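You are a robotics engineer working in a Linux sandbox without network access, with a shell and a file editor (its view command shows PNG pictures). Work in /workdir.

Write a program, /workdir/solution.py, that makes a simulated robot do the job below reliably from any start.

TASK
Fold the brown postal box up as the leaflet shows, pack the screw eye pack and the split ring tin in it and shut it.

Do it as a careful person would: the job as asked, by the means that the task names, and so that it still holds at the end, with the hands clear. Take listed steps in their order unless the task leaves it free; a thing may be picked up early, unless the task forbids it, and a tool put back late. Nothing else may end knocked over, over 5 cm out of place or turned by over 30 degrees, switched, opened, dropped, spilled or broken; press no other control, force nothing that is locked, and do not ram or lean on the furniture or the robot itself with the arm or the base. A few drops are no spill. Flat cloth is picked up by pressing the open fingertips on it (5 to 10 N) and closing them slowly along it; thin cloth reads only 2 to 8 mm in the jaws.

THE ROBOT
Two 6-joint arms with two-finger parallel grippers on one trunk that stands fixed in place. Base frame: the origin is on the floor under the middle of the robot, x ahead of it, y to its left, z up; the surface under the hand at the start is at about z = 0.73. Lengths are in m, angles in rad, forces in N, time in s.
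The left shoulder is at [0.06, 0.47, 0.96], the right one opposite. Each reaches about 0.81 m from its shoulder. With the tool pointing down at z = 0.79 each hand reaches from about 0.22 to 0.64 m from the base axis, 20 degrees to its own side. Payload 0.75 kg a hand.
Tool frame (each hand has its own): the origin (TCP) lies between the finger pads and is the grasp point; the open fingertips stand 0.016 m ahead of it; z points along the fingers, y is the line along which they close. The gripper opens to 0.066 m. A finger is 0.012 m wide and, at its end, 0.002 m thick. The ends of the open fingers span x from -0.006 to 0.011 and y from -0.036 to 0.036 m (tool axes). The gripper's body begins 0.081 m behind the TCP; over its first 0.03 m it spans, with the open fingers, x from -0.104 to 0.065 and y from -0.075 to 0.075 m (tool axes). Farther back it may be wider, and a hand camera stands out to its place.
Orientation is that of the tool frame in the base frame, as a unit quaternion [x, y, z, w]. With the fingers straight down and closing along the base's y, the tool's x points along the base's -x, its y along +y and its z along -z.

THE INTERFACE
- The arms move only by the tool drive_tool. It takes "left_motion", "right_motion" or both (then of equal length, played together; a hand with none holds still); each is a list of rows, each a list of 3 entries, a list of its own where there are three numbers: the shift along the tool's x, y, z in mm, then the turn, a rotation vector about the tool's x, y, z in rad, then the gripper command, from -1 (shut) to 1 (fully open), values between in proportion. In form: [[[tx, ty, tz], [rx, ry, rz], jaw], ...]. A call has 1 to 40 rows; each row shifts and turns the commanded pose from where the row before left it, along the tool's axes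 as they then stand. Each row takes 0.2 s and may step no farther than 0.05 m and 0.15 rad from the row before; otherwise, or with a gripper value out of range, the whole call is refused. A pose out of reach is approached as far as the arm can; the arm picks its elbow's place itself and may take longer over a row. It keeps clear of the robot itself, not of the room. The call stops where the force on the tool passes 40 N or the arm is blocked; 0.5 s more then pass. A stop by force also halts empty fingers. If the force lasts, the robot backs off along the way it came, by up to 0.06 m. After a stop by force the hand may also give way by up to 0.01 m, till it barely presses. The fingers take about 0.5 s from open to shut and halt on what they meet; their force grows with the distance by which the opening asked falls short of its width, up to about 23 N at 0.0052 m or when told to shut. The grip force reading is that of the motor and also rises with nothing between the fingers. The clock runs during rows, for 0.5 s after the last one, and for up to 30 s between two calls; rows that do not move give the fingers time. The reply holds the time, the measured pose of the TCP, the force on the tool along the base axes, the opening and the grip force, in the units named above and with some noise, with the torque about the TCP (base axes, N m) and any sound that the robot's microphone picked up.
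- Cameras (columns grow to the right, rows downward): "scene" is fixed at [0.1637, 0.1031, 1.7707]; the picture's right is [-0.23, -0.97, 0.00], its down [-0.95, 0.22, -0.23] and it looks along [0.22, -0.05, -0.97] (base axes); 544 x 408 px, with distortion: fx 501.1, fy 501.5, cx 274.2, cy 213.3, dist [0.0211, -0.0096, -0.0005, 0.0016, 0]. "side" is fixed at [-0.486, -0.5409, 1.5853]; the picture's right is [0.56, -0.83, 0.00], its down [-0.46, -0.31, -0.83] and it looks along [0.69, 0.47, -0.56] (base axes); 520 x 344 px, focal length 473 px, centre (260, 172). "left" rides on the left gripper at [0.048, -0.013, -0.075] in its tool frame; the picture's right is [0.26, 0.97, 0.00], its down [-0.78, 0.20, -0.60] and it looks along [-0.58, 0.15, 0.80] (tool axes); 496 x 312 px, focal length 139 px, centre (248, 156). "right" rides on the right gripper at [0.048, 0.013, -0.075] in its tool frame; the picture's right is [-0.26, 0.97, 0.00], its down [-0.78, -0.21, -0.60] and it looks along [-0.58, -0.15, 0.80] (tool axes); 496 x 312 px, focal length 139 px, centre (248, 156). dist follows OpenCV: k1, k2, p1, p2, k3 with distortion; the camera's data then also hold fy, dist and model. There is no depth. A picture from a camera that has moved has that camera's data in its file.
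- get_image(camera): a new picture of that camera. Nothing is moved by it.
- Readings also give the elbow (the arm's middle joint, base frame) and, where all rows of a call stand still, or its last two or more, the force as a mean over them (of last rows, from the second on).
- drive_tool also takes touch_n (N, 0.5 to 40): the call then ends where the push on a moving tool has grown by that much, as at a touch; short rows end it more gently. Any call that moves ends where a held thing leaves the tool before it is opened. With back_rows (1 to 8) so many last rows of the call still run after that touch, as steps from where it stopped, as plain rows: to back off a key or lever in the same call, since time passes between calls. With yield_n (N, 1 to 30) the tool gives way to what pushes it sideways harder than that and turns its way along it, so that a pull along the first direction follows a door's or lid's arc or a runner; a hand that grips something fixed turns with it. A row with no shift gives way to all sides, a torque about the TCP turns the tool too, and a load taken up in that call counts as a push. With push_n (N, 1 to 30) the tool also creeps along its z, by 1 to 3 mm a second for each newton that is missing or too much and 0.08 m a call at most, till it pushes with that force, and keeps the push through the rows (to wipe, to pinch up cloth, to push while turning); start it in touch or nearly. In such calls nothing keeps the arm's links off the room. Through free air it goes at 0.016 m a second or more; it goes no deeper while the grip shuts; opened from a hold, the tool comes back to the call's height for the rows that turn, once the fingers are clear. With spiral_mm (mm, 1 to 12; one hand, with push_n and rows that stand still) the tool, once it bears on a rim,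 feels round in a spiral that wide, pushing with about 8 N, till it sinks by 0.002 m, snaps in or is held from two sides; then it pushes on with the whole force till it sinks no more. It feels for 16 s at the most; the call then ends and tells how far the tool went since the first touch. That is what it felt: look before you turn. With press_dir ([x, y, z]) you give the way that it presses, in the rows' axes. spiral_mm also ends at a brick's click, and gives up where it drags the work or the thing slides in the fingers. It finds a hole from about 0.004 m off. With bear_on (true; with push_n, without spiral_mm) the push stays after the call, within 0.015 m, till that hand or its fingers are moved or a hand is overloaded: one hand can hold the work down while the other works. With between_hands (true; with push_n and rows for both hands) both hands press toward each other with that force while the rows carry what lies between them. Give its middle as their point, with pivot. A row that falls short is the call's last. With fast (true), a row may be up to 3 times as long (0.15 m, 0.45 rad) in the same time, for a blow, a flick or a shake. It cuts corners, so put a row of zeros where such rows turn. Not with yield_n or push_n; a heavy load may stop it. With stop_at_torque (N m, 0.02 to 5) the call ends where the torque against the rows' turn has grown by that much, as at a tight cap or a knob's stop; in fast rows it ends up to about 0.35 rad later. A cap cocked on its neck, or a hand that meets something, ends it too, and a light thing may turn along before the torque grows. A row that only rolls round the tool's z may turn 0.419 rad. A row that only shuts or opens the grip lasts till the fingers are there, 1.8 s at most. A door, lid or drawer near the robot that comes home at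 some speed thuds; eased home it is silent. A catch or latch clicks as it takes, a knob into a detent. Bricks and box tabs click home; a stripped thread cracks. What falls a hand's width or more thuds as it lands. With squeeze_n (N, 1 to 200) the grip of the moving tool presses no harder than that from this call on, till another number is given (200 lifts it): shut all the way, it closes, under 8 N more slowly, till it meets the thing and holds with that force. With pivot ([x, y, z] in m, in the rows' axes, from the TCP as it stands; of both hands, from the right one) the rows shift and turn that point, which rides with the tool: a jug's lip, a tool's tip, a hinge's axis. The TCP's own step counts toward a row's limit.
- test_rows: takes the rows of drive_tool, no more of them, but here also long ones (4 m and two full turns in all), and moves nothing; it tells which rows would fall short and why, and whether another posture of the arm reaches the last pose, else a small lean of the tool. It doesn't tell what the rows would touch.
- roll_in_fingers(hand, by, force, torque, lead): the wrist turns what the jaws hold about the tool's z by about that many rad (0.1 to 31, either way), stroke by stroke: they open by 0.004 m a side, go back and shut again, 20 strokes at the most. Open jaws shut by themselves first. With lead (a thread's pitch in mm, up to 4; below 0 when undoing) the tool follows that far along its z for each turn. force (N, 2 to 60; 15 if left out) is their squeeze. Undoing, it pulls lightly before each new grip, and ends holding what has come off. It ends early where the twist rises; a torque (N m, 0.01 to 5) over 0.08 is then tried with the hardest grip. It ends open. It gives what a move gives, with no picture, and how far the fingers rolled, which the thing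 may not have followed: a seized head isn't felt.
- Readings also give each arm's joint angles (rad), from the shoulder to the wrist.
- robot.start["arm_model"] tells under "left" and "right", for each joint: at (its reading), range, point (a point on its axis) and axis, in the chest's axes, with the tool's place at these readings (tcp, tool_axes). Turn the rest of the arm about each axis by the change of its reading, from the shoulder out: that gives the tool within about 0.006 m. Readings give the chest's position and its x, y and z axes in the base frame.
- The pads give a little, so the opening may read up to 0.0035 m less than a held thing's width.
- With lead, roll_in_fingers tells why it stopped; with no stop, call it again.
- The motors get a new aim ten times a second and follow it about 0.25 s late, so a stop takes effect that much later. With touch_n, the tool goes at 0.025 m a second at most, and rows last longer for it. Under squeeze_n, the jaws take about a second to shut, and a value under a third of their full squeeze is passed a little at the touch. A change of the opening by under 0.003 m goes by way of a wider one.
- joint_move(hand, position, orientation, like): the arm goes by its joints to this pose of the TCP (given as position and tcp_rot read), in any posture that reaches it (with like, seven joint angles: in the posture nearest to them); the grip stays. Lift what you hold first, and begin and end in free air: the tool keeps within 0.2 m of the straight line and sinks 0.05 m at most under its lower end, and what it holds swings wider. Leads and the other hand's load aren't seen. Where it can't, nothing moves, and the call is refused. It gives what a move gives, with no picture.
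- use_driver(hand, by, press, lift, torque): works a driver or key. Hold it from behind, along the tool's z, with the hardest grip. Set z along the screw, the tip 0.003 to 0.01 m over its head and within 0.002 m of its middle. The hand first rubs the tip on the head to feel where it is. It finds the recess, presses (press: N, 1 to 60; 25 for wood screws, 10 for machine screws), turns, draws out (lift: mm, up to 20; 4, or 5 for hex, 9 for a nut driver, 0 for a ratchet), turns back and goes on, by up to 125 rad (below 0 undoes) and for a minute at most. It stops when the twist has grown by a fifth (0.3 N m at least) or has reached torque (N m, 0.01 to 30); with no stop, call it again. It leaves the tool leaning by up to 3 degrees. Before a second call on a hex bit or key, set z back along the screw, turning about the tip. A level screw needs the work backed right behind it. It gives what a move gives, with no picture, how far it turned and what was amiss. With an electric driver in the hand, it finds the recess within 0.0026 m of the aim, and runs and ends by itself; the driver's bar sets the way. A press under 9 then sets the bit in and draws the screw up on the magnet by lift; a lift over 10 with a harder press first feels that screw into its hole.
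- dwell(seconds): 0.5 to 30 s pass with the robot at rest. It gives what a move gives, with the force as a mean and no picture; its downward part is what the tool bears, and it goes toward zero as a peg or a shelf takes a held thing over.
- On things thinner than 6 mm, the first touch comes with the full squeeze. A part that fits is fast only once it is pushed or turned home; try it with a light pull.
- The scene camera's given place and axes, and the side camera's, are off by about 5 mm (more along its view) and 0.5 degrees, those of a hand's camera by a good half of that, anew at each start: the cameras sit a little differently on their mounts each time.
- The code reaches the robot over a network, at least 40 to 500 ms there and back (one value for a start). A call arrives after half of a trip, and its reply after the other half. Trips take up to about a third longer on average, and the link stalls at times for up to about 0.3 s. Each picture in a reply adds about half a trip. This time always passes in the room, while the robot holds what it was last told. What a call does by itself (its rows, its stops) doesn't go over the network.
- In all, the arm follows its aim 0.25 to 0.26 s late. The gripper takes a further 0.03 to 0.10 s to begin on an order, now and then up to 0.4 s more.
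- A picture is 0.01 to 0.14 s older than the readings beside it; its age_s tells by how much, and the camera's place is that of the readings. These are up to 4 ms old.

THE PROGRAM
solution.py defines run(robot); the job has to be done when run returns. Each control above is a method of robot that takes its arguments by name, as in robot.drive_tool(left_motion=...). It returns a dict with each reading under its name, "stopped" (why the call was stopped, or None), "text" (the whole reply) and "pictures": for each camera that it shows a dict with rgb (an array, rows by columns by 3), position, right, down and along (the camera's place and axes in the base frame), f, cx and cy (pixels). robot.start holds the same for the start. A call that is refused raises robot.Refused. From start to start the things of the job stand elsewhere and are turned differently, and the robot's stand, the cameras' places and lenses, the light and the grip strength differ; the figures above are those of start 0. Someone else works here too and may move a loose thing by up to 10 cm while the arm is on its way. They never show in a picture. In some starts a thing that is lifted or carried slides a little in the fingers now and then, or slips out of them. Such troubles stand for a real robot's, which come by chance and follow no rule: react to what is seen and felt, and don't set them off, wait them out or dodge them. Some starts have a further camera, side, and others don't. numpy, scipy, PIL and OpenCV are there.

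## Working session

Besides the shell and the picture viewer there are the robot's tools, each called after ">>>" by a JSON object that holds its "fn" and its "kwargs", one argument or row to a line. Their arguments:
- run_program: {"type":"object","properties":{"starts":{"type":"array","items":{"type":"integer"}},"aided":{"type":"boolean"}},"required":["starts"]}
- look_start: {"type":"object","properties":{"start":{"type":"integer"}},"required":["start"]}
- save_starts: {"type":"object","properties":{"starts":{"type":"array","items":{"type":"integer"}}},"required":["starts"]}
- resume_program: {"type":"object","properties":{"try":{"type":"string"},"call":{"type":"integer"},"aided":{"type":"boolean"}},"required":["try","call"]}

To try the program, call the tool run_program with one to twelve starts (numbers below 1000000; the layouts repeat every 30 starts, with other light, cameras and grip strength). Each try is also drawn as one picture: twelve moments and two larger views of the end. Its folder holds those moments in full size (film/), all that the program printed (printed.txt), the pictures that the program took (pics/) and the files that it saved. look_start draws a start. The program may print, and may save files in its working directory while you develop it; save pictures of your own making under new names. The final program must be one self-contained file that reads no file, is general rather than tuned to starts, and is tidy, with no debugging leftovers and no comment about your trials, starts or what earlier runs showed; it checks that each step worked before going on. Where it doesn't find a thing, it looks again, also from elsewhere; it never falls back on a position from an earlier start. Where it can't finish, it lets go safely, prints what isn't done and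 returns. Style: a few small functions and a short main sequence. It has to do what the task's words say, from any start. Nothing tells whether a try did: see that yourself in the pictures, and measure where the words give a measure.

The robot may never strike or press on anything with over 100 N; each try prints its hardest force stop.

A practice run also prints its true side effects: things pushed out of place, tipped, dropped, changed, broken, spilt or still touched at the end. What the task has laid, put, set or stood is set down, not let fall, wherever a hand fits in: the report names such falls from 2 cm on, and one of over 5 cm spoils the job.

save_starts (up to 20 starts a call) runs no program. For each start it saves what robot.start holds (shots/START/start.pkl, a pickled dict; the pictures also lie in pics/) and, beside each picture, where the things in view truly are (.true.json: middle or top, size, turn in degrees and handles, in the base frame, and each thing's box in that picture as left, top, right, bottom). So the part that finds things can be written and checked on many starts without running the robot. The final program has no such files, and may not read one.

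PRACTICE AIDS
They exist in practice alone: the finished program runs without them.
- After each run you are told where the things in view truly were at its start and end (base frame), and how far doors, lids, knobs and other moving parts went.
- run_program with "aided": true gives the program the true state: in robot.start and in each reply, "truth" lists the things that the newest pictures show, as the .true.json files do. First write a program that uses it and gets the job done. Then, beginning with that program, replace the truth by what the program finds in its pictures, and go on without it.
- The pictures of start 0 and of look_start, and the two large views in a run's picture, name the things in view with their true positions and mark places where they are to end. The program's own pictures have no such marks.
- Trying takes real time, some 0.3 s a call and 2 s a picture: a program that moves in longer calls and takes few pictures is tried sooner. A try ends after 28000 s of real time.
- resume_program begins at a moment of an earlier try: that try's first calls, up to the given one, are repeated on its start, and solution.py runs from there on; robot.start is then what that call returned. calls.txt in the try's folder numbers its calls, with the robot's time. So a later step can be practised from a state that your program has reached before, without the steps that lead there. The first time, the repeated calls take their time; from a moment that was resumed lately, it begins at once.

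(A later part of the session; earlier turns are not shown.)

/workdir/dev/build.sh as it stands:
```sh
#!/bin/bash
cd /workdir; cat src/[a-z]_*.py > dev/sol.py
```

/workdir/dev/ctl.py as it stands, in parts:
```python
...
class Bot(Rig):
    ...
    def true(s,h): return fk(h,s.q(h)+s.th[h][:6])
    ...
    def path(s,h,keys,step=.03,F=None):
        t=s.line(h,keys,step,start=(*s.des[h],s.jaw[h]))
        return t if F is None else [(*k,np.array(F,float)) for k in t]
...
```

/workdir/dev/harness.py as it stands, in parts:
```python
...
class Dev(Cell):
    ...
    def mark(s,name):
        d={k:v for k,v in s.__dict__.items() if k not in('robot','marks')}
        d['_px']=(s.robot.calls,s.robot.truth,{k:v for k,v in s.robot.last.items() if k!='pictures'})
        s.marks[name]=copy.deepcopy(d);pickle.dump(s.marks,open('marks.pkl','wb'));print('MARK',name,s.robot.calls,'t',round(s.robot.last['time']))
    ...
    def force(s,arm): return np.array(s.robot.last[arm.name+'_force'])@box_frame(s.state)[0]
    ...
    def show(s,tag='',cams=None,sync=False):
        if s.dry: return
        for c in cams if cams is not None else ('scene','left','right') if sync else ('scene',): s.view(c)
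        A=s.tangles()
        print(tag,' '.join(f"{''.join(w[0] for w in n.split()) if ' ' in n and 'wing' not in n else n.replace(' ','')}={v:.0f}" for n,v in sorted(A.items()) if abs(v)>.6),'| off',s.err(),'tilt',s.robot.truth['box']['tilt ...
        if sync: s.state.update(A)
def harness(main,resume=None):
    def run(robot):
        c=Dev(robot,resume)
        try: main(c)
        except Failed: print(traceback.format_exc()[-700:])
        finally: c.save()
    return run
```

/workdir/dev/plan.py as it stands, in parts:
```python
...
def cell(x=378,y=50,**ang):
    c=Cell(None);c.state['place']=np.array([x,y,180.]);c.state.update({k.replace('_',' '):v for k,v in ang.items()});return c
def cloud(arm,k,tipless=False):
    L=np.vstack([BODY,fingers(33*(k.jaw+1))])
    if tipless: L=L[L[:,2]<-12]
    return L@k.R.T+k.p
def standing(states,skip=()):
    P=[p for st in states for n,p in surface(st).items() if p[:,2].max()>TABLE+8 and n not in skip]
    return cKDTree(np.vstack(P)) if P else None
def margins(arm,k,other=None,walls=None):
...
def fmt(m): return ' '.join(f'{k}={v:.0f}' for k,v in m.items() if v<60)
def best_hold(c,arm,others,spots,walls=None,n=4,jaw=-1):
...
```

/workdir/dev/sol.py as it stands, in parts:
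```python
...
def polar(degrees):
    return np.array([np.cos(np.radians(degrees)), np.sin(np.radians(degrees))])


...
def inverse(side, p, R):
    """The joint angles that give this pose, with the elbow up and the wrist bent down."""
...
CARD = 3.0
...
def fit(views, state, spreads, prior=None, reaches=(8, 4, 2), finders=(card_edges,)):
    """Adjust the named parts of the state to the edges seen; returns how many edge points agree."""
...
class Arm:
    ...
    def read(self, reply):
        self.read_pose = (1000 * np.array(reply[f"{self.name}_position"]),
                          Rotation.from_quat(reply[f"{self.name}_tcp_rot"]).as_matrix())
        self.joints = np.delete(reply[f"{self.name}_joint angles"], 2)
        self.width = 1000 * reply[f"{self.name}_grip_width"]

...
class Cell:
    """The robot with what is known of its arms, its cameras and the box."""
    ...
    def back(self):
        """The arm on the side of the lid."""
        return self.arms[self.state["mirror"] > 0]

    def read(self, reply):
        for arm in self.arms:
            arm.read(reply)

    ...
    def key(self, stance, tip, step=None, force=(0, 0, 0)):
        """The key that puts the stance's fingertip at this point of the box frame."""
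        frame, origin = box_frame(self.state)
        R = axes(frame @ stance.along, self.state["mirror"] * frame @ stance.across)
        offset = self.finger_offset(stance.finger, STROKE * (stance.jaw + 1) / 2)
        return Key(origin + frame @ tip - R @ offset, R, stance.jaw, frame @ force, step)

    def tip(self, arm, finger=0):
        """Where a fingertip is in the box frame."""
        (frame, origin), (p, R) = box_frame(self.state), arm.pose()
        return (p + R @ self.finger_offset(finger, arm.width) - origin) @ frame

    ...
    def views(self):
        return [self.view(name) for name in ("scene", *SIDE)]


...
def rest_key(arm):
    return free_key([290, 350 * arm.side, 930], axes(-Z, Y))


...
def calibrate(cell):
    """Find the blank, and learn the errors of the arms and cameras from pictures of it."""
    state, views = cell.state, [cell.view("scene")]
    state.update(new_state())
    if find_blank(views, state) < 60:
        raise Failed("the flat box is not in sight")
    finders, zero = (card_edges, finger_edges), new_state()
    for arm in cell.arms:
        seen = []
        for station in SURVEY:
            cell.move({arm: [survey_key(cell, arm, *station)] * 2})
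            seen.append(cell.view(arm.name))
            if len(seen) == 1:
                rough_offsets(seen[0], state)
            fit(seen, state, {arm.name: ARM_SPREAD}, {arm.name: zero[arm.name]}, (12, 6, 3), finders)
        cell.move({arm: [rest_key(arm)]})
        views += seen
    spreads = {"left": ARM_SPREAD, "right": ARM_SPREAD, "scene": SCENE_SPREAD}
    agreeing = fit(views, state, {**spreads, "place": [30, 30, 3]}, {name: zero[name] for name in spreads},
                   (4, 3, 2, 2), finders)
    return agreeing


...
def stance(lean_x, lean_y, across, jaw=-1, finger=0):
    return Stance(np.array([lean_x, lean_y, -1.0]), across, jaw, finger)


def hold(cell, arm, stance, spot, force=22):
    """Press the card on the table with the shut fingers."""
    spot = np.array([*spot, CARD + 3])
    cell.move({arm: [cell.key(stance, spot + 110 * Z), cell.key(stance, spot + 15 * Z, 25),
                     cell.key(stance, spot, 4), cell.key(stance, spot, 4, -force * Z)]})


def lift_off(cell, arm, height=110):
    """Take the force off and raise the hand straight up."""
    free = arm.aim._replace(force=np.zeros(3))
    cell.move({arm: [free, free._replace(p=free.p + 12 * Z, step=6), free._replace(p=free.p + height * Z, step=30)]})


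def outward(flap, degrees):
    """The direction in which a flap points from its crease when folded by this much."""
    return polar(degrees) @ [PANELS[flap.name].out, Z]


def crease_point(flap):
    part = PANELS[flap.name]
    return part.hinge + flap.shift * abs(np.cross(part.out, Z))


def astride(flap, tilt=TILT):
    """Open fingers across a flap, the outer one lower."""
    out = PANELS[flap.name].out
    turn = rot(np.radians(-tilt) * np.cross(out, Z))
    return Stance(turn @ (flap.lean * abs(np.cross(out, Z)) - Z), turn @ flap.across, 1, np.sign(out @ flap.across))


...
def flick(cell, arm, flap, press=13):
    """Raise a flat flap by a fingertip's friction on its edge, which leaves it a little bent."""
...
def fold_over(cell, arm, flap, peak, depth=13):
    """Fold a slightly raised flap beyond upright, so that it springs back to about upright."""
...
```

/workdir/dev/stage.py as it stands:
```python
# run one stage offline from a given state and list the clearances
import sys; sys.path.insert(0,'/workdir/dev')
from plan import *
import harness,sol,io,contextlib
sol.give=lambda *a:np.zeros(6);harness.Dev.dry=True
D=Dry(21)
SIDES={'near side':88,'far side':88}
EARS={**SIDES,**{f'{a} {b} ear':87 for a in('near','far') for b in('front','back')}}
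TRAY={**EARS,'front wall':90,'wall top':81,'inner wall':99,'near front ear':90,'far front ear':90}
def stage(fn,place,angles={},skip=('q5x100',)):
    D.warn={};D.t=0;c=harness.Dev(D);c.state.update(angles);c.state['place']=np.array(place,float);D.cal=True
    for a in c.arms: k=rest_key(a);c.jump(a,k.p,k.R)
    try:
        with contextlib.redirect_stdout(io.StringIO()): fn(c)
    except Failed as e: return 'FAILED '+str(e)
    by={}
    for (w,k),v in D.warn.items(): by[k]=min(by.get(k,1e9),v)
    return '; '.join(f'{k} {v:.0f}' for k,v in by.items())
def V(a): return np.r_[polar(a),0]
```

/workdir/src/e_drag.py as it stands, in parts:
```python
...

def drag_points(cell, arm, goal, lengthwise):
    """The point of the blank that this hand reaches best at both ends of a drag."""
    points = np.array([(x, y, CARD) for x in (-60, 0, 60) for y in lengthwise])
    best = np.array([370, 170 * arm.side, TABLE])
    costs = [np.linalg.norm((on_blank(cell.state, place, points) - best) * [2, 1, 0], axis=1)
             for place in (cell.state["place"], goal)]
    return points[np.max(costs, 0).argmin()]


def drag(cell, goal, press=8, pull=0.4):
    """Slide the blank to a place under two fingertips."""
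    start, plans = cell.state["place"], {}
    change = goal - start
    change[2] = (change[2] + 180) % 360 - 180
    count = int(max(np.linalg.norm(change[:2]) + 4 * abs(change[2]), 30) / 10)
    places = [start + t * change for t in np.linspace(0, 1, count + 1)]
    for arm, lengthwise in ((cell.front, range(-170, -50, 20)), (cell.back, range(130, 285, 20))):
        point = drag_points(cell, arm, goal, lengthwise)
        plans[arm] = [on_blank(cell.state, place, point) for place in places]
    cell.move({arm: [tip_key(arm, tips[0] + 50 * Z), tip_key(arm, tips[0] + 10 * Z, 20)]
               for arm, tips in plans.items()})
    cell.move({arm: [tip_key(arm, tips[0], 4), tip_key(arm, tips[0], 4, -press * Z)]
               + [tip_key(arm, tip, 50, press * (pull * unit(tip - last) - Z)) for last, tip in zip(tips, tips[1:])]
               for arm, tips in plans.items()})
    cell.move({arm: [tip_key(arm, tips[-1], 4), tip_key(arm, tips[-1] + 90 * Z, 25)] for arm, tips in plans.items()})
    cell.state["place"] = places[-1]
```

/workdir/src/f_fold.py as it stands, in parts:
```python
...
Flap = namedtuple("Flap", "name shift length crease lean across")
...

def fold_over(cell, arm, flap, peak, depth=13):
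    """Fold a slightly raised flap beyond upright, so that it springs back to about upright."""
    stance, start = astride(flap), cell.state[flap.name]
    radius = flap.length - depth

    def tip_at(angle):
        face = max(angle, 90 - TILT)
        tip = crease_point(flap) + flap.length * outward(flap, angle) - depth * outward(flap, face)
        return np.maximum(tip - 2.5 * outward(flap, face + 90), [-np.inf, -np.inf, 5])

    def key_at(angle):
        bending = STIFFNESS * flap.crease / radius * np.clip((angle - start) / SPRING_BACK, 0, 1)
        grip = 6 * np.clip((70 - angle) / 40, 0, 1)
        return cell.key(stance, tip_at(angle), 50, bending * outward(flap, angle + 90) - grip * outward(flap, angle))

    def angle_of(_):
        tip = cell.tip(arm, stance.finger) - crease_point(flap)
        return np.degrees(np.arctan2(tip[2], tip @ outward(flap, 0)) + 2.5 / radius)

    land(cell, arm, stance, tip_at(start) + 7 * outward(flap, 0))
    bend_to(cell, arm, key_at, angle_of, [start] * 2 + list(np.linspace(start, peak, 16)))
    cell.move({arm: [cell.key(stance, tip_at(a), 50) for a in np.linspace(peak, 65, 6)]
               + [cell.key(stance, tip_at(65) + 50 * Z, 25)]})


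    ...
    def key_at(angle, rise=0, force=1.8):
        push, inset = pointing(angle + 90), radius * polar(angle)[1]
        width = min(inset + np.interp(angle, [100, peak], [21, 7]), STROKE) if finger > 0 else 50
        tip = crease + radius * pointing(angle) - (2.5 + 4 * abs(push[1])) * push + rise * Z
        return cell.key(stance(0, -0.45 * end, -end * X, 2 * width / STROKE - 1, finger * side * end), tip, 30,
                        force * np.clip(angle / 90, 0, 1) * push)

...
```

View /workdir/runs/040_start21/film.png

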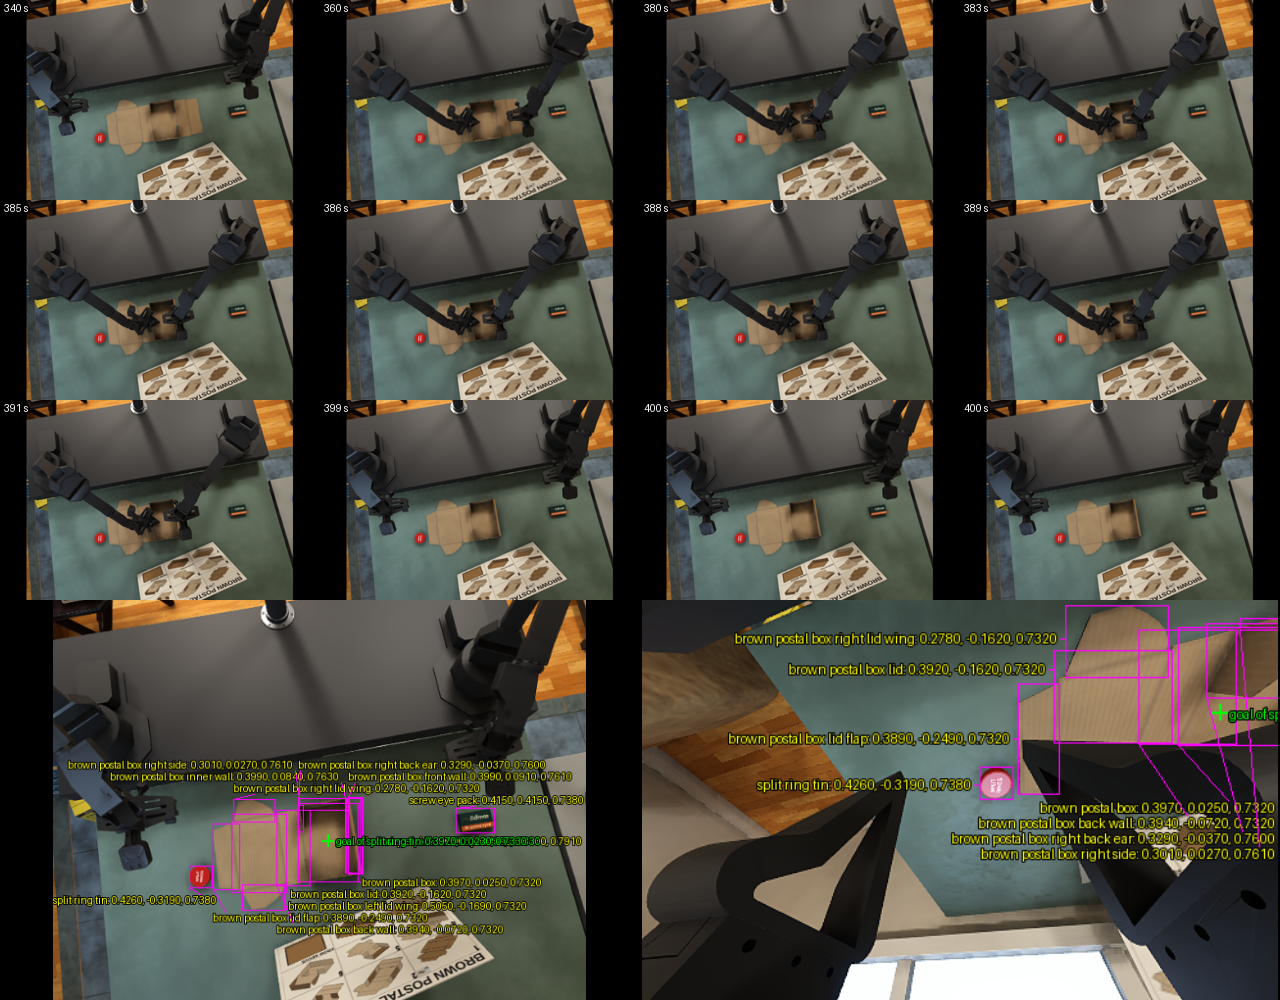

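```bash
cd /workdir; cat runs/040_start21/printed.txt; ls runs/040_start21/pics; python3 - <<'E'
import json
tr=json.load(open('/workdir/shots/21/pics/000_scene.true.json'))
tr=tr if isinstance(tr,list) else tr.get('things',tr)
for t in tr: print(json.dumps(t)[:420])
E
```

```text
12 [  2.4 -56.    5. ] 12 [-0.6  1.6  1.4] [90, 76, 104, 91, 89]
0 [  2.  -57.    5.5] 8 [-2.   4.1  0.3] [90, 76, 104, 91, 89]
16 [  1.8 -55.6   4.2] 16 [-2.8  5.  -5.2] [90, 77, 102, 91, 89]
30 [  2.4 -49.3   4.7] 30 [-3.7  3.4 -5.9] [90, 77, 102, 91, 89]
off [  0.8 -48.9 119.3] 30 [ 0.2  0.8 -5.5] [90, 77, 102, 91, 89]
tray fbe=86 ffe=90 fs=89 fw=90 iw=102 nbe=89 nfe=90 ns=91 wt=77 | off [-5.6 -5.7  0.4] tilt 0
MARK tray 211 t 399
235_scene.json
235_scene.png
237_scene.json
237_scene.png
239_scene.json
239_scene.png
241_scene.json
241_scene.png
243_scene.json
243_scene.png
245_scene.json
245_scene.png
248_scene.json
248_scene.png
249_left.json
249_left.png
250_right.json
250_right.png
251_scene.json
251_scene.png
252_left.json
252_left.png
253_right.json
253_right.png
{"name": "brown postal box", "centre": [0.38, 0.053, 0.731], "size": [0.193, 0.133, 0.003], "yaw": -175.0, "tilt": 0, "foot_top_z": [0.73, 0.733], "box": [257, 196, 326, 281]}
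{"name": "screw eye pack", "centre": [0.415, 0.415, 0.738], "size": [0.085, 0.048, 0.017], "yaw": 89.0, "tilt": 0, "foot_top_z": [0.73, 0.747], "box": [411, 212, 450, 237]}
{"name": "brown postal box inside", "top": [0.38, 0.051, 0.733], "size": [0.166, 0.096], "yaw": -175.0}
{"name": "split ring tin", "centre": [0.426, -0.306, 0.738], "size": [0.054, 0.054, 0.017], "yaw": 172.0, "tilt": 0, "foot_top_z": [0.73, 0.747], "box": [144, 270, 167, 292]}
{"name": "brown postal box inner wall", "centre": [0.366, 0.214, 0.731], "handles": [[0.364, 0.235, 0.731]], "moves": "turns", "axis": [1.0, 0.09, 0.0], "pivot": [0.368, 0.185, 0.731], "now": -0.0, "shut_open": [90.0, 0.0], "box": [329, 187, 371, 258]}
{"name": "brown postal box wall top", "centre": [0.369, 0.181, 0.731], "moves": "turns", "axis": [1.0, 0.09, 0.0], "pivot": [0.369, 0.178, 0.731], "now": -0.0, "shut_open": [90.0, 0.0], "box": [327, 191, 350, 259]}
{"name": "brown postal box front wall", "centre": [0.372, 0.149, 0.731], "moves": "turns", "axis": [1.0, 0.09, 0.0], "pivot": [0.374, 0.119, 0.731], "now": -0.0, "shut_open": [90.0, 0.0], "box": [305, 190, 349, 267]}
{"name": "brown postal box lid", "centre": [0.396, -0.134, 0.731], "moves": "turns", "axis": [-1.0, -0.09, 0.0], "pivot": [0.391, -0.072, 0.731], "now": -0.0, "shut_open": [90.0, 0.0], "box": [190, 224, 253, 299]}
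{"name": "brown postal box back wall", "centre": [0.388, -0.043, 0.731], "moves": "turns", "axis": [-1.0, -0.09, 0.0], "pivot": [0.386, -0.014, 0.731], "now": -0.0, "shut_open": [90.0, 0.0], "box": [237, 209, 276, 287]}
{"name": "brown postal box right lid wing", "centre": [0.283, -0.147, 0.731], "handles": [[0.263, -0.164, 0.731]], "moves": "turns", "axis": [-0.09, 1.0, 0.0], "pivot": [0.305, -0.142, 0.731], "now": 0.0, "shut_open": [90.0, 0.0]}
{"name": "brown postal box right back ear", "centre": [0.262, -0.051, 0.731], "handles": [[0.269, -0.073, 0.731]], "moves": "turns", "axis": [-1.0, -0.09, 0.0], "pivot": [0.259, -0.021, 0.731], "now": 0.0, "shut_open": [90.0, 0.0], "box": [233, 189, 257, 208]}
{"name": "brown postal box right front ear", "centre": [0.246, 0.134, 0.731], "handles": [[0.249, 0.157, 0.731]], "moves": "turns", "axis": [1.0, 0.09, 0.0], "pivot": [0.248, 0.105, 0.731], "now": -0.0, "shut_open": [90.0, 0.0], "box": [298, 172, 325, 195]}
{"name": "brown postal box left front ear", "centre": [0.497, 0.156, 0.731], "handles": [[0.484, 0.177, 0.731]], "moves": "turns", "axis": [1.0, 0.09, 0.0], "pivot": [0.501, 0.127, 0.731], "now": -0.0, "shut_open": [90.0, 0.0], "box": [325, 262, 353, 289]}
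{"name": "brown postal box lid flap", "centre": [0.404, -0.22, 0.731], "handles": [[0.405, -0.238, 0.731]], "moves": "turns", "axis": [-1.0, -0.09, 0.0], "pivot": [0.402, -0.195, 0.731], "now": -0.0, "shut_open": [90.0, 0.0], "box": [172, 232, 206, 298]}
{"name": "brown postal box right side", "centre": [0.254, 0.042, 0.731], "moves": "turns", "axis": [-0.09, 1.0, 0.0], "pivot": [0.284, 0.044, 0.731], "now": -0.0, "shut_open": [90.0, 0.0], "box": [252, 176, 303, 209]}
{"name": "brown postal box left lid wing", "centre": [0.51, -0.127, 0.731], "handles": [[0.532, -0.14, 0.731]], "moves": "turns", "axis": [0.09, -1.0, 0.0], "pivot": [0.488, -0.126, 0.731], "now": 0.0, "shut_open": [90.0, 0.0], "box": [209, 286, 251, 316]}
```

```bash
cd /workdir; cat > tmp/p5.py <<'E'
import sys; sys.path.insert(0,'/workdir/dev')
from stage import *
def wing(name,H,spot,lean,across,shift=205,peak=158,L=51.4,cr=110):
    def f(c):
        fl=Flap(name,shift,L,cr,lean,across);hold(c,c.front,H,spot);flick(c,c.back,fl);c.state[name]=12;fold_over(c,c.back,fl,peak)
    return f
for pl in ((385,20,180),(385,90,180)):
  for H,spot in ((stance(-.1,.9,-X),(45,180)),(stance(0,.9,V(30)),(45,185)),(stance(-.3,.9,V(30)),(55,190)),(stance(0,.9,V(-30)),(45,185))):
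    for ac in (X,-X):
        print(pl,H.along,H.across,spot,ac,stage(wing('far wing',H,spot,-.5,ac),pl,TRAY))
W={**TRAY,'far wing':92}
for pl in ((408,90,180),):
  for H,spot in ((stance(-.1,.9,-X),(-45,180)),(stance(0,.9,V(30)),(-45,185)),(stance(0,.7,V(30)),(-45,185))):
    for ac in (X,-X):
        print(pl,H.along,H.across,spot,ac,stage(wing('near wing',H,spot,-.5,ac),pl,W))
E
python3 tmp/p5.py
```

```text
(385, 20, 180) [-0.1  0.9 -1. ] [-1. -0. -0.] (45, 180) [1. 0. 0.] left near back ear 1
(385, 20, 180) [-0.1  0.9 -1. ] [-1. -0. -0.] (45, 180) [-1. -0. -0.] left near back ear 1; right leaflet -1
(385, 20, 180) [ 0.   0.9 -1. ] [0.87 0.5  0.  ] (45, 185) [1. 0. 0.] left near side 1; left near back ear 0
(385, 20, 180) [ 0.   0.9 -1. ] [0.87 0.5  0.  ] (45, 185) [-1. -0. -0.] left near side 1; left near back ear 0; right leaflet -1
(385, 20, 180) [-0.3  0.9 -1. ] [0.87 0.5  0.  ] (55, 190) [1. 0. 0.] FAILED a hand cannot take its pose at [ 325. -158.  856.]
(385, 20, 180) [-0.3  0.9 -1. ] [0.87 0.5  0.  ] (55, 190) [-1. -0. -0.] FAILED a hand cannot take its pose at [ 325. -158.  856.]
(385, 20, 180) [ 0.   0.9 -1. ] [ 0.87 -0.5   0.  ] (45, 185) [1. 0. 0.] left near back ear 2
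(385, 20, 180) [ 0.   0.9 -1. ] [ 0.87 -0.5   0.  ] (45, 185) [-1. -0. -0.] left near back ear 2; right leaflet -1
(385, 90, 180) [-0.1  0.9 -1. ] [-1. -0. -0.] (45, 180) [1. 0. 0.] left near back ear 1
(385, 90, 180) [-0.1  0.9 -1. ] [-1. -0. -0.] (45, 180) [-1. -0. -0.] left near back ear 1; right leaflet -1
(385, 90, 180) [ 0.   0.9 -1. ] [0.87 0.5  0.  ] (45, 185) [1. 0. 0.] left near side 1; left near back ear 0
(385, 90, 180) [ 0.   0.9 -1. ] [0.87 0.5  0.  ] (45, 185) [-1. -0. -0.] left near side 1; left near back ear 0; right leaflet -1
(385, 90, 180) [-0.3  0.9 -1. ] [0.87 0.5  0.  ] (55, 190) [1. 0. 0.] left q5x100 11; left near side 0; left near back ear 1; left table 3
(385, 90, 180) [-0.3  0.9 -1. ] [0.87 0.5  0.  ] (55, 190) [-1. -0. -0.] left q5x100 11; left near side 0; left near back ear 1; left table 3; right leaflet -1
(385, 90, 180) [ 0.   0.9 -1. ] [ 0.87 -0.5   0.  ] (45, 185) [1. 0. 0.] left near back ear 2
(385, 90, 180) [ 0.   0.9 -1. ] [ 0.87 -0.5   0.  ] (45, 185) [-1. -0. -0.] left near back ear 2; right leaflet -1
(408, 90, 180) [-0.1  0.9 -1. ] [-1. -0. -0.] (-45, 180) [1. 0. 0.] left far back ear 3; right q5x100 18
(408, 90, 180) [-0.1  0.9 -1. ] [-1. -0. -0.] (-45, 180) [-1. -0. -0.] left far back ear 3; right q5x100 18
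(408, 90, 180) [ 0.   0.9 -1. ] [0.87 0.5  0.  ] (-45, 185) [1. 0. 0.] left limit 4; left far back ear 2; right q5x100 18
(408, 90, 180) [ 0.   0.9 -1. ] [0.87 0.5  0.  ] (-45, 185) [-1. -0. -0.] left limit 4; left far back ear 2; right q5x100 18
(408, 90, 180) [ 0.   0.7 -1. ] [0.87 0.5  0.  ] (-45, 185) [1. 0. 0.] FAILED a hand cannot take its pose at [452. -84. 751.]
(408, 90, 180) [ 0.   0.7 -1. ] [0.87 0.5  0.  ] (-45, 185) [-1. -0. -0.] FAILED a hand cannot take its pose at [452. -84. 751.]
```

```bash
cd /workdir; cat > tmp/p6.py <<'E'
import sys; sys.path.insert(0,'/workdir/dev')
from stage import *
def keys(c,fl,peak=160):
    st=astride(fl);r=fl.length-13;K=[c.key(st,crease_point(fl)+(fl.length+8)*outward(fl,0))]
    for a in np.linspace(0,peak,7): K.append(c.key(st,crease_point(fl)+r*outward(fl,a)+3*Z))
    return K
def search(pl,fl,spots,A,n=3):
    c=cell(pl[0],pl[1]);c.state['place'][2]=pl[2];c.state.update(A);K=keys(c,fl)
    W=standing([c.state]);ms=[margins(c.back,k,None,W) for k in K]
    if None in ms: print(pl,fl,'unreachable');return
    print(pl,fl.name,fl.shift,fl.lean,fl.across,fmt({k:min(m[k] for m in ms) for k in ms[0]}))
    best_hold(c,c.front,[cloud(c.back,k) for k in K],spots,W,n)
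for pl in ((385,20,180),(385,110,180)):
    search(pl,Flap('far wing',205,51.4,110,-.5,X),[(45,200),(55,205),(0,170)],TRAY)
W={**TRAY,'far wing':92}
for pl in ((408,90,180),(408,120,180)):
  for lean in (-.5,-.7):
    search(pl,Flap('near wing',205,51.4,110,lean,X),[(-45,200),(-55,205)],W)
W['near wing']=92
for pl in ((408,120,180),):
  for sh,lean,ac in ((0,0,Y),(-20,.3,Y),(20,-.3,Y),(-20,.3,-Y),(20,-.3,-Y),(30,0,Y),(-30,0,Y)):
    search(pl,Flap('flap',sh,51,175,lean,ac),[(x,y) for x in (-55,0,55) for y in (180,200)],W)
E
python3 tmp/p6.py
```

```text
(385, 20, 180) far wing 205 -0.5 [1. 0. 0.] lim=36 table=31
    (0, 170) [-0.3   1.05 -1.  ] 270 q5=17 lim=12 reach=53 table=17 hands=40 walls=18
    (0, 170) [-0.6  0.8 -1. ] 150 q5=19 lim=12 reach=49 table=24 hands=30 walls=13
    (0, 170) [-0.3  1.3 -1. ] 180 q5=17 lim=12 table=16 hands=18 walls=11
(385, 110, 180) far wing 205 -0.5 [1. 0. 0.] lim=23 reach=57 table=31
    (55, 205) [-0.6   0.55 -1.  ] 270 q5=28 lim=31 table=28 plate=56 hands=31 walls=45
    (45, 200) [-0.6   0.55 -1.  ] 180 q5=27 lim=31 table=27 plate=56 hands=29
    (55, 205) [-0.6   0.55 -1.  ] 180 q5=29 lim=31 table=27 plate=46 hands=38
(408, 90, 180) near wing 205 -0.5 [1. 0. 0.] q5=8 table=31 plate=40
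    (-45, 200) [-0.3   1.05 -1.  ] 180 q5=28 lim=10 reach=46 table=25 hands=14 walls=20
    (-45, 200) [-0.3   1.05 -1.  ] 210 q5=28 lim=10 reach=46 table=25 hands=21 walls=27
    (-45, 200) [-0.3   1.05 -1.  ] 240 q5=28 lim=10 reach=46 table=23 hands=17 walls=11
(408, 90, 180) near wing 205 -0.7 [1. 0. 0.] q5=23 lim=25 table=28 plate=40
    (-45, 200) [-0.6  0.8 -1. ] 330 q5=13 lim=13 reach=53 table=22 hands=11 walls=11
    (-45, 200) [-0.3   1.05 -1.  ] 120 q5=27 lim=11 reach=48 table=16 hands=21 walls=28
    (-45, 200) [-0.6  0.8 -1. ] 300 q5=13 lim=13 reach=52 table=21 hands=10 walls=35
(408, 120, 180) near wing 205 -0.5 [1. 0. 0.] q5=7 table=31 plate=40
    (-45, 200) [-0.3   1.05 -1.  ] 210 q5=26 lim=18 table=25 hands=21 walls=27
    (-45, 200) [-0.3  1.3 -1. ] 210 q5=31 lim=17 table=15 hands=24 walls=16
    (-55, 205) [-0.3   1.05 -1.  ] 210 q5=28 lim=15 reach=58 table=25 hands=22 walls=30
(408, 120, 180) near wing 205 -0.7 [1. 0. 0.] q5=20 lim=38 table=28 plate=40
    (-45, 200) [-0.3   1.05 -1.  ] 210 q5=26 lim=18 table=25 hands=22 walls=27
    (-45, 200) [-0.3  0.8 -1. ] 300 q5=29 lim=18 reach=59 table=28 hands=21 walls=19
    (-45, 200) [-0.3  0.8 -1. ] 210 q5=29 lim=18 reach=58 table=29 hands=17 walls=55
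(408, 120, 180) flap 0 0 [0. 1. 0.] lim=41 table=40
    (55, 180) [-0.9  0.8 -1. ] 330 q5=28 lim=36 table=9 plate=41 hands=8 walls=10
    (-55, 180) [-0.   1.3 -1. ] 270 q5=58 lim=10 reach=55 table=7 hands=8 walls=10
    (55, 180) [-0.   1.3 -1. ] 90 q5=43 lim=32 table=7 hands=8 walls=10
(408, 120, 180) flap -20 0.3 [0. 1. 0.] lim=17 reach=32 table=35
    (55, 200) [-0.3   0.55 -1.  ] 90 q5=25 lim=33 table=32 plate=55 hands=13 walls=13
    (55, 180) [-0.9   0.55 -1.  ] 180 q5=38 lim=33 table=23 plate=41 hands=40 walls=13
    (55, 180) [-0.9   0.55 -1.  ] 0 q5=38 lim=33 table=21 plate=41 hands=46 walls=13
(408, 120, 180) flap 20 -0.3 [0. 1. 0.] q5=26 lim=53 table=36
    (-55, 180) [-0.    1.05 -1.  ] 300 q5=58 lim=11 reach=49 table=22 hands=11 walls=11
    (-55, 180) [-0.   1.3 -1. ] 150 q5=57 lim=12 reach=57 table=16 hands=12 walls=10
    (-55, 180) [-0.   0.8 -1. ] 270 lim=9 reach=36 table=30 hands=9 walls=12
(408, 120, 180) flap -20 0.3 [-0. -1. -0.] lim=14 reach=28 table=36
    (55, 180) [-0.3   0.55 -1.  ] 180 q5=21 lim=37 table=32 hands=17 walls=18
    (0, 200) [-0.9   0.55 -1.  ] 120 q5=35 lim=23 table=21 hands=16 walls=30
    (0, 180) [-0.9  0.3 -1. ] 120 q5=55 lim=21 table=21 hands=16 walls=35
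(408, 120, 180) flap 20 -0.3 [-0. -1. -0.] q5=27 lim=52 table=35
    (-55, 180) [-0.    1.05 -1.  ] 300 q5=58 lim=11 reach=49 table=22 hands=14 walls=11
    (-55, 180) [-0.   1.3 -1. ] 150 q5=57 lim=12 reach=57 table=16 hands=10 walls=10
    (-55, 180) [-0.   1.3 -1. ] 240 q5=58 lim=11 reach=55 table=14 hands=11 walls=10
(408, 120, 180) flap 30 0 [0. 1. 0.] q5=56 lim=47 table=40
    (-55, 180) [-0.   1.3 -1. ] 180 q5=57 lim=11 reach=56 table=20 hands=10 walls=9
    (-55, 180) [-0.   1.3 -1. ] 90 q5=57 lim=12 reach=59 table=7 hands=12 walls=10
    (-55, 180) [-0.   1.3 -1. ] 270 q5=58 lim=10 reach=55 table=7 hands=10 walls=10
(408, 120, 180) flap -30 0 [0. 1. 0.] lim=34 table=40
    (55, 180) [-0.9   0.55 -1.  ] 180 q5=38 lim=33 table=23 plate=41 hands=22 walls=13
    (55, 180) [-0.9   0.55 -1.  ] 0 q5=38 lim=33 table=21 plate=41 hands=18 walls=13
    (55, 200) [-0.9   0.55 -1.  ] 0 q5=40 lim=29 table=21 plate=41 hands=14 walls=12
```

```bash
cd /workdir; python3 - <<'E'
import re
p='src/f_fold.py';s=open(p).read()
s=s.replace('''        return cell.key(stance, tip_at(angle), 50, bending * outward(flap, angle + 90) - grip * outward(flap, angle))
''','''        return cell.key(stance._replace(jaw=np.interp(angle, [50, 120], [1, narrowest])), tip_at(angle), 50,
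                        bending * outward(flap, angle + 90) - grip * outward(flap, angle))
''')
s=s.replace('def fold_over(cell, arm, flap, peak, depth=13):','def fold_over(cell, arm, flap, peak, depth=13, narrowest=1):')
s=s.replace('''    cell.move({arm: [cell.key(stance, tip_at(a), 50) for a in np.linspace(peak, 65, 6)]
               + [cell.key(stance, tip_at(65) + 50 * Z, 25)]})''','''    back = [key_at(a)._replace(force=np.zeros(3)) for a in np.linspace(peak, 65, 6)]
    cell.move({arm: back + [back[-1]._replace(p=back[-1].p + 50 * Z, step=25)]})''')
open(p,'w').write(s)
E
cat > dev/rec.py <<'E'
# record the keys of a routine, and search the other hand's holding stance against them
import sys; sys.path.insert(0,'/workdir/dev')
from stage import *
class Rec(Cell):
    def __init__(s,pl,A): Cell.__init__(s,None);s.state['place']=np.array(pl,float);s.state.update(A);s.K=[]
    def move(s,plans,**o):
        for a,k in plans.items(): s.K+=k;a.aim=k[-1];a.width=33*(k[-1].jaw+1);a.joints=inverse(a.side,k[-1].p,k[-1].R)
    def peak(s,a): pass
def worst(arm,K,W):
    ms=[margins(arm,k,None,W) for k in K]
    return None if None in ms else {k:min(m[k] for m in ms) for k in ms[0]}
def search_hold(c,arm,K,lo,hi,W,n=1500,show=3,seed=0):
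    other=c.front if arm is c.back else c.back
    K=list({tuple(k.p.round()):k for k in K}.values())
    T=cKDTree(np.vstack([cloud(other,k) for k in K[::2]]));rng=np.random.default_rng(seed);out=[];lo,hi=np.array(lo,float),np.array(hi,float);q=np.array([5,5,.1,.1,15])
    for i in range(n):
        v=rng.uniform(lo,hi) if i<n//2 or not out else np.clip(out[rng.integers(min(5,len(out)))][1]+rng.normal(size=5)*q*1.3,lo,hi)
        v=np.round(v/q)*q
        if any((o[1]==v).all() for o in out[:30]): continue
        st=stance(v[2],v[3],V(v[4]));m=margins(arm,c.key(st,np.r_[v[:2],5]),T,W)
        if m and margins(arm,c.key(st,np.r_[v[:2],115])): out.append((min(m.values()),v,m));out.sort(key=lambda o:-o[0])
    for o in out[:show]: print('    ',o[1],fmt(o[2]))
E
cat > tmp/p7.py <<'E'
import sys; sys.path.insert(0,'/workdir/dev')
from rec import *
def go(pl,fl,A,lo,hi,peak=160):
    c=Rec(pl,A)
    try: flick(c,c.back,fl);c.state[fl.name]=12;fold_over(c,c.back,fl,peak,narrowest=-.2)
    except Failed as e: print(pl,fl,e);return
    c.state[fl.name]=0;W=standing([c.state]);print(pl,fl.name,fl.shift,fl.lean,fl.across,fmt(worst(c.back,c.K,W)))
    search_hold(c,c.front,c.K,lo,hi,W)
go((408,120,180),Flap('near wing',205,51.4,110,-.7,X),TRAY,[-60,185,-1,.2,0],[0,215,.5,1.3,360])
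go((385,110,180),Flap('far wing',205,51.4,110,-.5,X),{**TRAY,'near wing':92},[0,185,-1,.2,0],[60,215,.5,1.3,360])
for ac in(Y,-Y): go((385,110,180),Flap('flap',0,51,175,0,ac),{**TRAY,'near wing':92,'far wing':92},[-20,175,-1,.2,0],[20,200,.5,1.3,360])
go((385,110,180),Flap('flap',-15,51,175,.3,Y),{**TRAY,'near wing':92,'far wing':92},[-20,175,-1,.2,0],[10,200,.5,1.3,360])
E
python3 tmp/p7.py
```

```text
(408, 120, 180) near wing 205 -0.7 [1. 0. 0.] q5=19 lim=39 table=29 plate=41
     [-15.  185.   -0.2   0.7 360. ] q5=33 lim=25 table=31 hands=31 walls=35
     [-30.  185.   -0.3   0.7 360. ] q5=25 lim=25 table=29 hands=35 walls=30
     [-25.  185.   -0.3   0.6 360. ] q5=31 lim=25 table=32 hands=26 walls=37
(385, 110, 180) far wing 205 -0.5 [1. 0. 0.] lim=23 reach=56 table=33
     [ 25.  195.   -0.3   0.5  75. ] q5=33 lim=30 table=33 hands=30 walls=29
     [ 15.  195.   -0.4   0.5  75. ] q5=30 lim=29 table=32 hands=29 walls=31
     [ 25.  190.   -0.5   0.4  90. ] q5=40 lim=29 table=32 plate=45 hands=33 walls=35
(385, 110, 180) flap 0 0 [0. 1. 0.] q5=56 lim=49 table=41
     [ -5.  180.   -0.6   1.3 150. ] q5=22 lim=28 table=13 hands=11 walls=13
     [ -0.  180.   -0.6   1.3 150. ] q5=22 lim=30 table=13 hands=11 walls=13
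     [  5.  175.   -0.6   1.1 270. ] q5=13 lim=12 table=15 hands=12 walls=11
(385, 110, 180) flap 0 0 [-0. -1. -0.] q5=57 lim=50 table=41
     [ 20.  175.   -0.8   1.1 165. ] q5=23 lim=31 table=15 hands=13 walls=11
     [ 20.  180.   -0.9   1.1 195. ] q5=26 lim=33 table=11 hands=11 walls=11
     [ 20. 175.  -1.   1. 195.] q5=31 lim=33 table=11 plate=57 hands=11 walls=13
(385, 110, 180) flap -15 0.3 [0. 1. 0.] lim=32 table=36
     [ 10.  180.   -0.9   0.5 165. ] q5=41 lim=28 table=20 plate=52 hands=21 walls=29
     [ 10.  175.   -0.9   0.5 165. ] q5=40 lim=29 table=20 plate=52 hands=22 walls=31
     [ 10.  175.   -0.9   0.2 180. ] lim=19 table=26 plate=55 hands=18 walls=20
```

```bash
cd /workdir; python3 - <<'E'
p='src/e_drag.py';s=open(p).read()
s=s.replace('''def drag_points(cell, arm, goal, lengthwise):
    """The point of the blank that this hand reaches best at both ends of a drag."""
    points = np.array([(x, y, CARD) for x in (-60, 0, 60) for y in lengthwise])
''','''def drag_point(cell, arm, goal):
    """The point of flat card that this hand reaches best at both ends of a drag."""
    tray = cell.state["front wall"] > 45
    rows = range(130, 240 if tray else 285, 20) if arm is cell.back else (-15, 0) if tray else range(-170, -50, 20)
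    points = np.array([(x, y, CARD) for x in ((-20, 0, 20) if tray else (-60, 0, 60)) for y in rows])
''')
s=s.replace('''    for arm, lengthwise in ((cell.front, range(-170, -50, 20)), (cell.back, range(130, 285, 20))):
        point = drag_points(cell, arm, goal, lengthwise)
''','''    for arm in cell.arms:
        point = drag_point(cell, arm, goal)
''')
s=s.replace("tips[0] + 50 * Z","tips[0] + 90 * Z")
open(p,'w').write(s)
E
cat > solution.py <<'E'
import sys; sys.path.insert(0,'/workdir/dev')
from harness import *
def V(a): return np.r_[polar(a),0]
def place(c,sp=(10,10,3),r=(12,6,3,2)): fit(c.views(),c.state,{'place':list(sp)},reaches=r)
def rest(c): c.move({a:[rest_key(a)] for a in c.arms})
def raise_flap(c,fl,H,spot,peak):
    F,B=c.front,c.back
    hold(c,F,H,spot)
    for i in range(3):
        flick(c,B,fl);c.show('flick',sync=True)
        if c.dry: c.state[fl.name]=12
        if c.state[fl.name]>=8: break
    fold_over(c,B,fl,peak,narrowest=-.2);lift_off(c,F);rest(c);c.show(fl.name,sync=True)
    if c.dry: c.state[fl.name]=92
    place(c)
def main(c):
    F,B=c.front,c.back
    st=stance(0,0,-X,-.3);t=np.array([0,-63.5,64])
    c.move({F:[c.key(st,t+40*Z),c.key(st,t+8*Z,20),c.key(st,t,3),c.key(st,t,3,-24*Z),c.key(st,t,3,-24*Z)]});print(c.tip(F),c.force(F))
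    lift_off(c,F);c.show('ridge',sync=True);c.mark('ridge')
    drag(c,np.array([408,120,180.]));rest(c);place(c,(30,30,10),(20,12,6,3,2));c.show('drag');c.mark('drag')
    raise_flap(c,Flap('near wing',205,51.4,110,-.7,X),stance(-.3,.7,X),(-30,188),158);c.mark('near')
    drag(c,np.array([385,110,180.]));rest(c);place(c,(30,30,10),(20,12,6,3,2));c.show('drag');c.mark('drag2')
    raise_flap(c,Flap('far wing',205,51.4,110,-.5,X),stance(-.4,.5,V(75)),(22,195),158);c.mark('far')
    raise_flap(c,Flap('flap',-15,51,175,.3,Y),stance(-.9,.5,V(165)),(10,178),162);c.mark('flap')
run=harness(main,('040_start21','tray'))
E
python3 dev/dry.py 21
```

```text
dry ok 190 s
  main:21/drag:660 left wall top 0; left inner wall 0; left front wall 1; left near front ear 2
  raise_flap:13/rest:5 hands 15
```

>>> {"fn": "resume_program", "kwargs": {
  "try": "040_start21",
  "call": 211,
  "aided": true
}}

```text
start 21: the program ran to its end; ended at 576 s after 90 calls; force stops 0; side effects: none; picture: runs/041_start21/film.png
truly, at the start (base frame, m): brown postal box middle [0.38, 0.053, 0.731], turned -175.0 degrees; screw eye pack middle [0.415, 0.415, 0.738], turned 89.0 degrees; brown postal box inside top [0.38, 0.051, 0.733], turned -175.0 degrees; split ring tin middle [0.426, -0.306, 0.738], turned 172.0 degrees; brown postal box inner wall middle [0.366, 0.214, 0.731], turned to -0.0 degrees (shut 90.0, open 0.0); brown postal box wall top middle [0.369, 0.181, 0.731], turned to -0.0 degrees (shut 90.0, open 0.0); brown postal box front wall middle [0.372, 0.149, 0.731], turned to -0.0 degrees (shut 90.0, open 0.0); brown postal box lid middle [0.396, -0.134, 0.731], turned to -0.0 degrees (shut 90.0, open 0.0); brown postal box back wall middle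 [0.388, -0.043, 0.731], turned to -0.0 degrees (shut 90.0, open 0.0); brown postal box right lid wing middle [0.283, -0.147, 0.731], turned to 0.0 degrees (shut 90.0, open 0.0); brown postal box right back ear middle [0.262, -0.051, 0.731], turned to 0.0 degrees (shut 90.0, open 0.0); brown postal box right front ear middle [0.246, 0.134, 0.731], turned to -0.0 degrees (shut 90.0, open 0.0); brown postal box left front ear middle [0.497, 0.156, 0.731], turned to -0.0 degrees (shut 90.0, open 0.0); brown postal box lid flap middle [0.404, -0.22, 0.731], turned to -0.0 degrees (shut 90.0, open 0.0); brown postal box right side middle [0.254, 0.042, 0.731], turned to -0.0 degrees (shut 90.0, open 0.0); brown postal box left lid wing middle [0.51, -0.127, 0.731], turned to 0.0 degrees (shut 90.0, open 0.0)
truly, at the end (base frame, m): brown postal box middle [0.387, 0.114, 0.732], turned -177.0 degrees; screw eye pack middle [0.415, 0.415, 0.738], turned 89.0 degrees; brown postal box inside top [0.387, 0.112, 0.733], turned -177.0 degrees; split ring tin middle [0.426, -0.319, 0.738], turned 168.0 degrees; brown postal box wall top middle [0.384, 0.178, 0.791], turned to 87.7 degrees (shut 90.0, open 0.0); brown postal box front wall middle [0.384, 0.181, 0.761], turned to 89.5 degrees (shut 90.0, open 0.0); brown postal box inner wall middle [0.384, 0.174, 0.762], turned to 91.5 degrees (shut 90.0, open 0.0); brown postal box lid flap middle [0.399, -0.13, 0.756], turned to 99.9 degrees (shut 90.0, open 0.0); brown postal box right side middle [0.291, 0.109, 0.761], turned to 91.1 degrees (shut 90.0, open 0.0); brown postal box right lid wing middle [0.306, -0.081, 0.753], turned to 94.7 degrees (shut 90.0, open 0.0); brown postal box left side middle [0.484, 0.119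, 0.761], turned to 89.2 degrees (shut 90.0, open 0.0); brown postal box lid middle [0.396, -0.073, 0.731], turned to 0.1 degrees (shut 90.0, open 0.0); brown postal box right back ear middle [0.324, 0.047, 0.761], turned to 88.7 degrees (shut 90.0, open 0.0); brown postal box left lid wing middle [0.485, -0.072, 0.753], turned to 97.5 degrees (shut 90.0, open 0.0); brown postal box left back ear middle [0.458, 0.052, 0.761], turned to 85.4 degrees (shut 90.0, open 0.0); brown postal box back wall middle [0.392, 0.018, 0.732], turned to -0.1 degrees (shut 90.0, open 0.0)
truly, parts that move: brown postal box inner wall turns from 90 (shut) to 0 (open) degrees: -0 at the start, -0 to 109.1 on the way, 91.5 at the end; brown postal box wall top turns from 90 (shut) to 0 (open) degrees: -0 at the start, -0 to 87.8 on the way, 87.7 at the end; brown postal box front wall turns from 90 (shut) to 0 (open) degrees: -0 at the start, -0 to 90.4 on the way, 89.5 at the end; brown postal box lid turns from 90 (shut) to 0 (open) degrees: -0 at the start, -0.2 to 0.1 on the way, 0.1 at the end; brown postal box back wall turns from 90 (shut) to 0 (open) degrees: -0 at the start, -0.2 to 0.2 on the way, -0.1 at the end; brown postal box right lid wing turns from 90 (shut) to 0 (open) degrees: 0 at the start, 0 to 163.2 on the way, 94.7 at the end; brown postal box right back ear turns from 90 (shut) to 0 (open) degrees: 0 at the start, 0 to 89.3 on the way, 88.7 at the end; brown postal box right front ear turns from 90 (shut) to 0 (open) degrees: -0 at the start, -0 to -0 on the way, -0 at the end
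  ! 212 None ['heard: click, click']
[  0.  -63.4  63.3] [ 2.4 -1.8 23.9]
ridge fbe=86 ffe=90 fs=89 fw=90 iw=91 nbe=89 nfe=90 ns=91 wt=88 | off [-5.5 -4.   0.4] tilt 0
MARK ridge 216 t 409
drag fbe=86 ffe=90 fs=89 fw=90 iw=92 nbe=89 nfe=90 ns=91 wt=88 | off [-2.7 -4.7  0.8] tilt 0
MARK drag 224 t 421
flick fbe=86 ffe=90 fs=89 fw=90 iw=92 nbe=89 nfe=90 ns=91 nearwing=2 wt=88 | off [ 1.3 -5.7  3.8] tilt 0
flick fbe=86 ffe=90 fs=89 fw=90 iw=92 nbe=89 nfe=90 ns=91 nearwing=24 wt=88 | off [ 4.3 -4.7  4.8] tilt 0
near wing fbe=86 ffe=90 fs=89 fw=90 iw=92 nbe=89 nfe=90 ns=91 nearwing=95 wt=88 | off [ 4.3 -4.7  4.8] tilt 0
MARK near 251 t 472
drag fbe=86 ffe=90 fs=89 fw=90 iw=92 nbe=89 nfe=90 ns=91 nearwing=95 wt=88 | off [-3.6 -4.9  0.6] tilt 0
MARK drag2 259 t 482
flick fbe=86 ffe=90 fs=89 farwing=13 fw=90 iw=92 nbe=89 nfe=90 ns=91 nearwing=95 wt=88 | off [-1.5 -2.  -0.4] tilt 0
far wing fbe=86 ffe=90 fs=89 farwing=98 fw=90 iw=92 nbe=89 nfe=90 ns=91 nearwing=95 wt=88 | off [-1.5 -2.  -0.4] tilt 0
MARK far 280 t 528
flick fbe=85 ffe=90 fs=89 farwing=98 flap=11 fw=90 iw=92 nbe=89 nfe=90 ns=91 nearwing=95 wt=88 | off [-4.1 -5.1  0.4] tilt 0
flap fbe=85 ffe=90 fs=89 farwing=98 flap=100 fw=90 iw=92 nbe=89 nfe=90 ns=91 nearwing=95 wt=88 | off [-1.1 -8.1  2.4] tilt 0
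MARK flap 301 t 575
```

View /workdir/runs/041_start21/film.png

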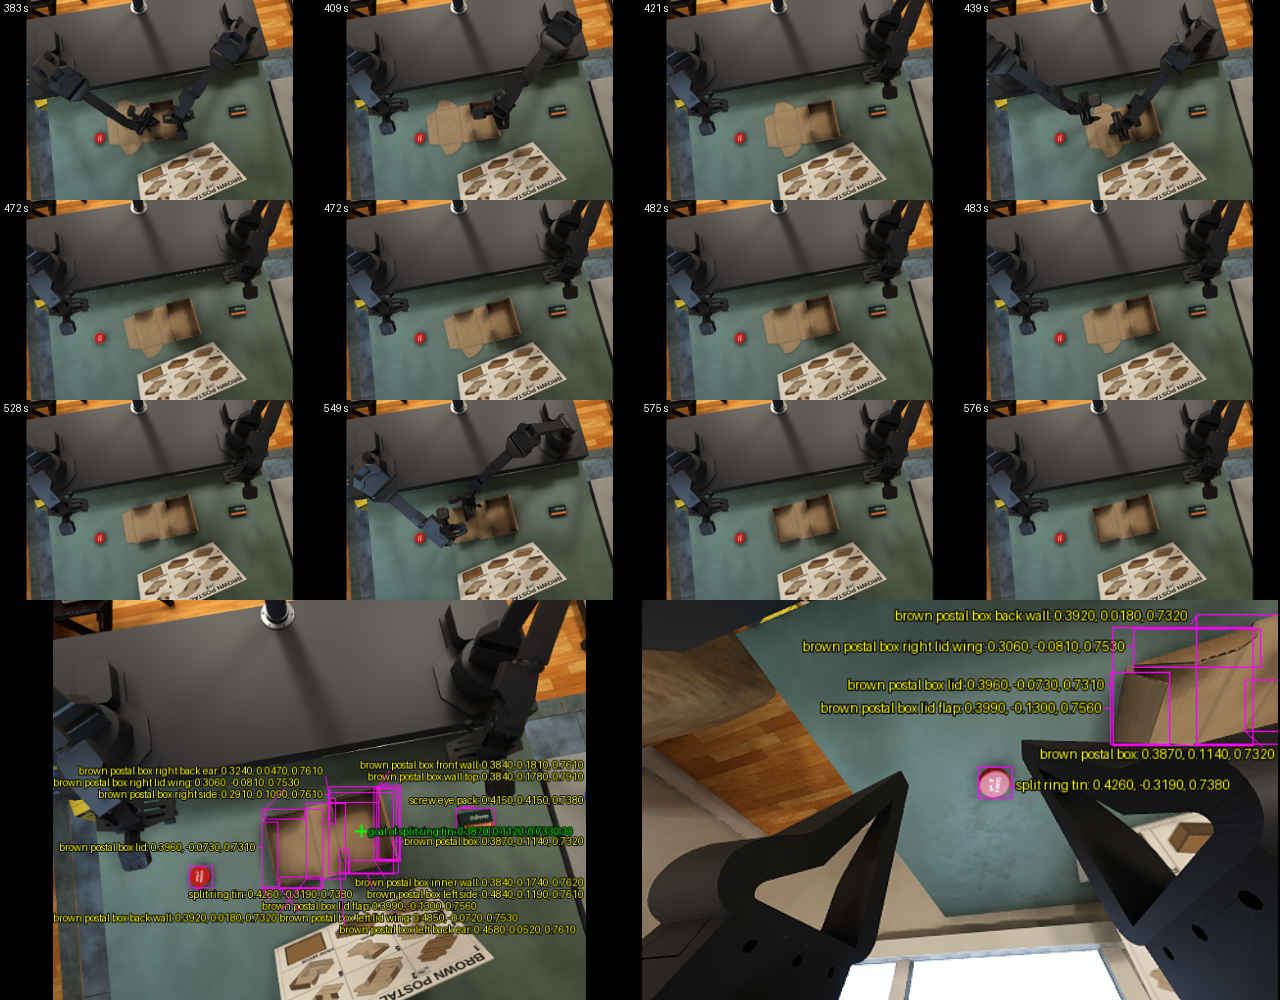

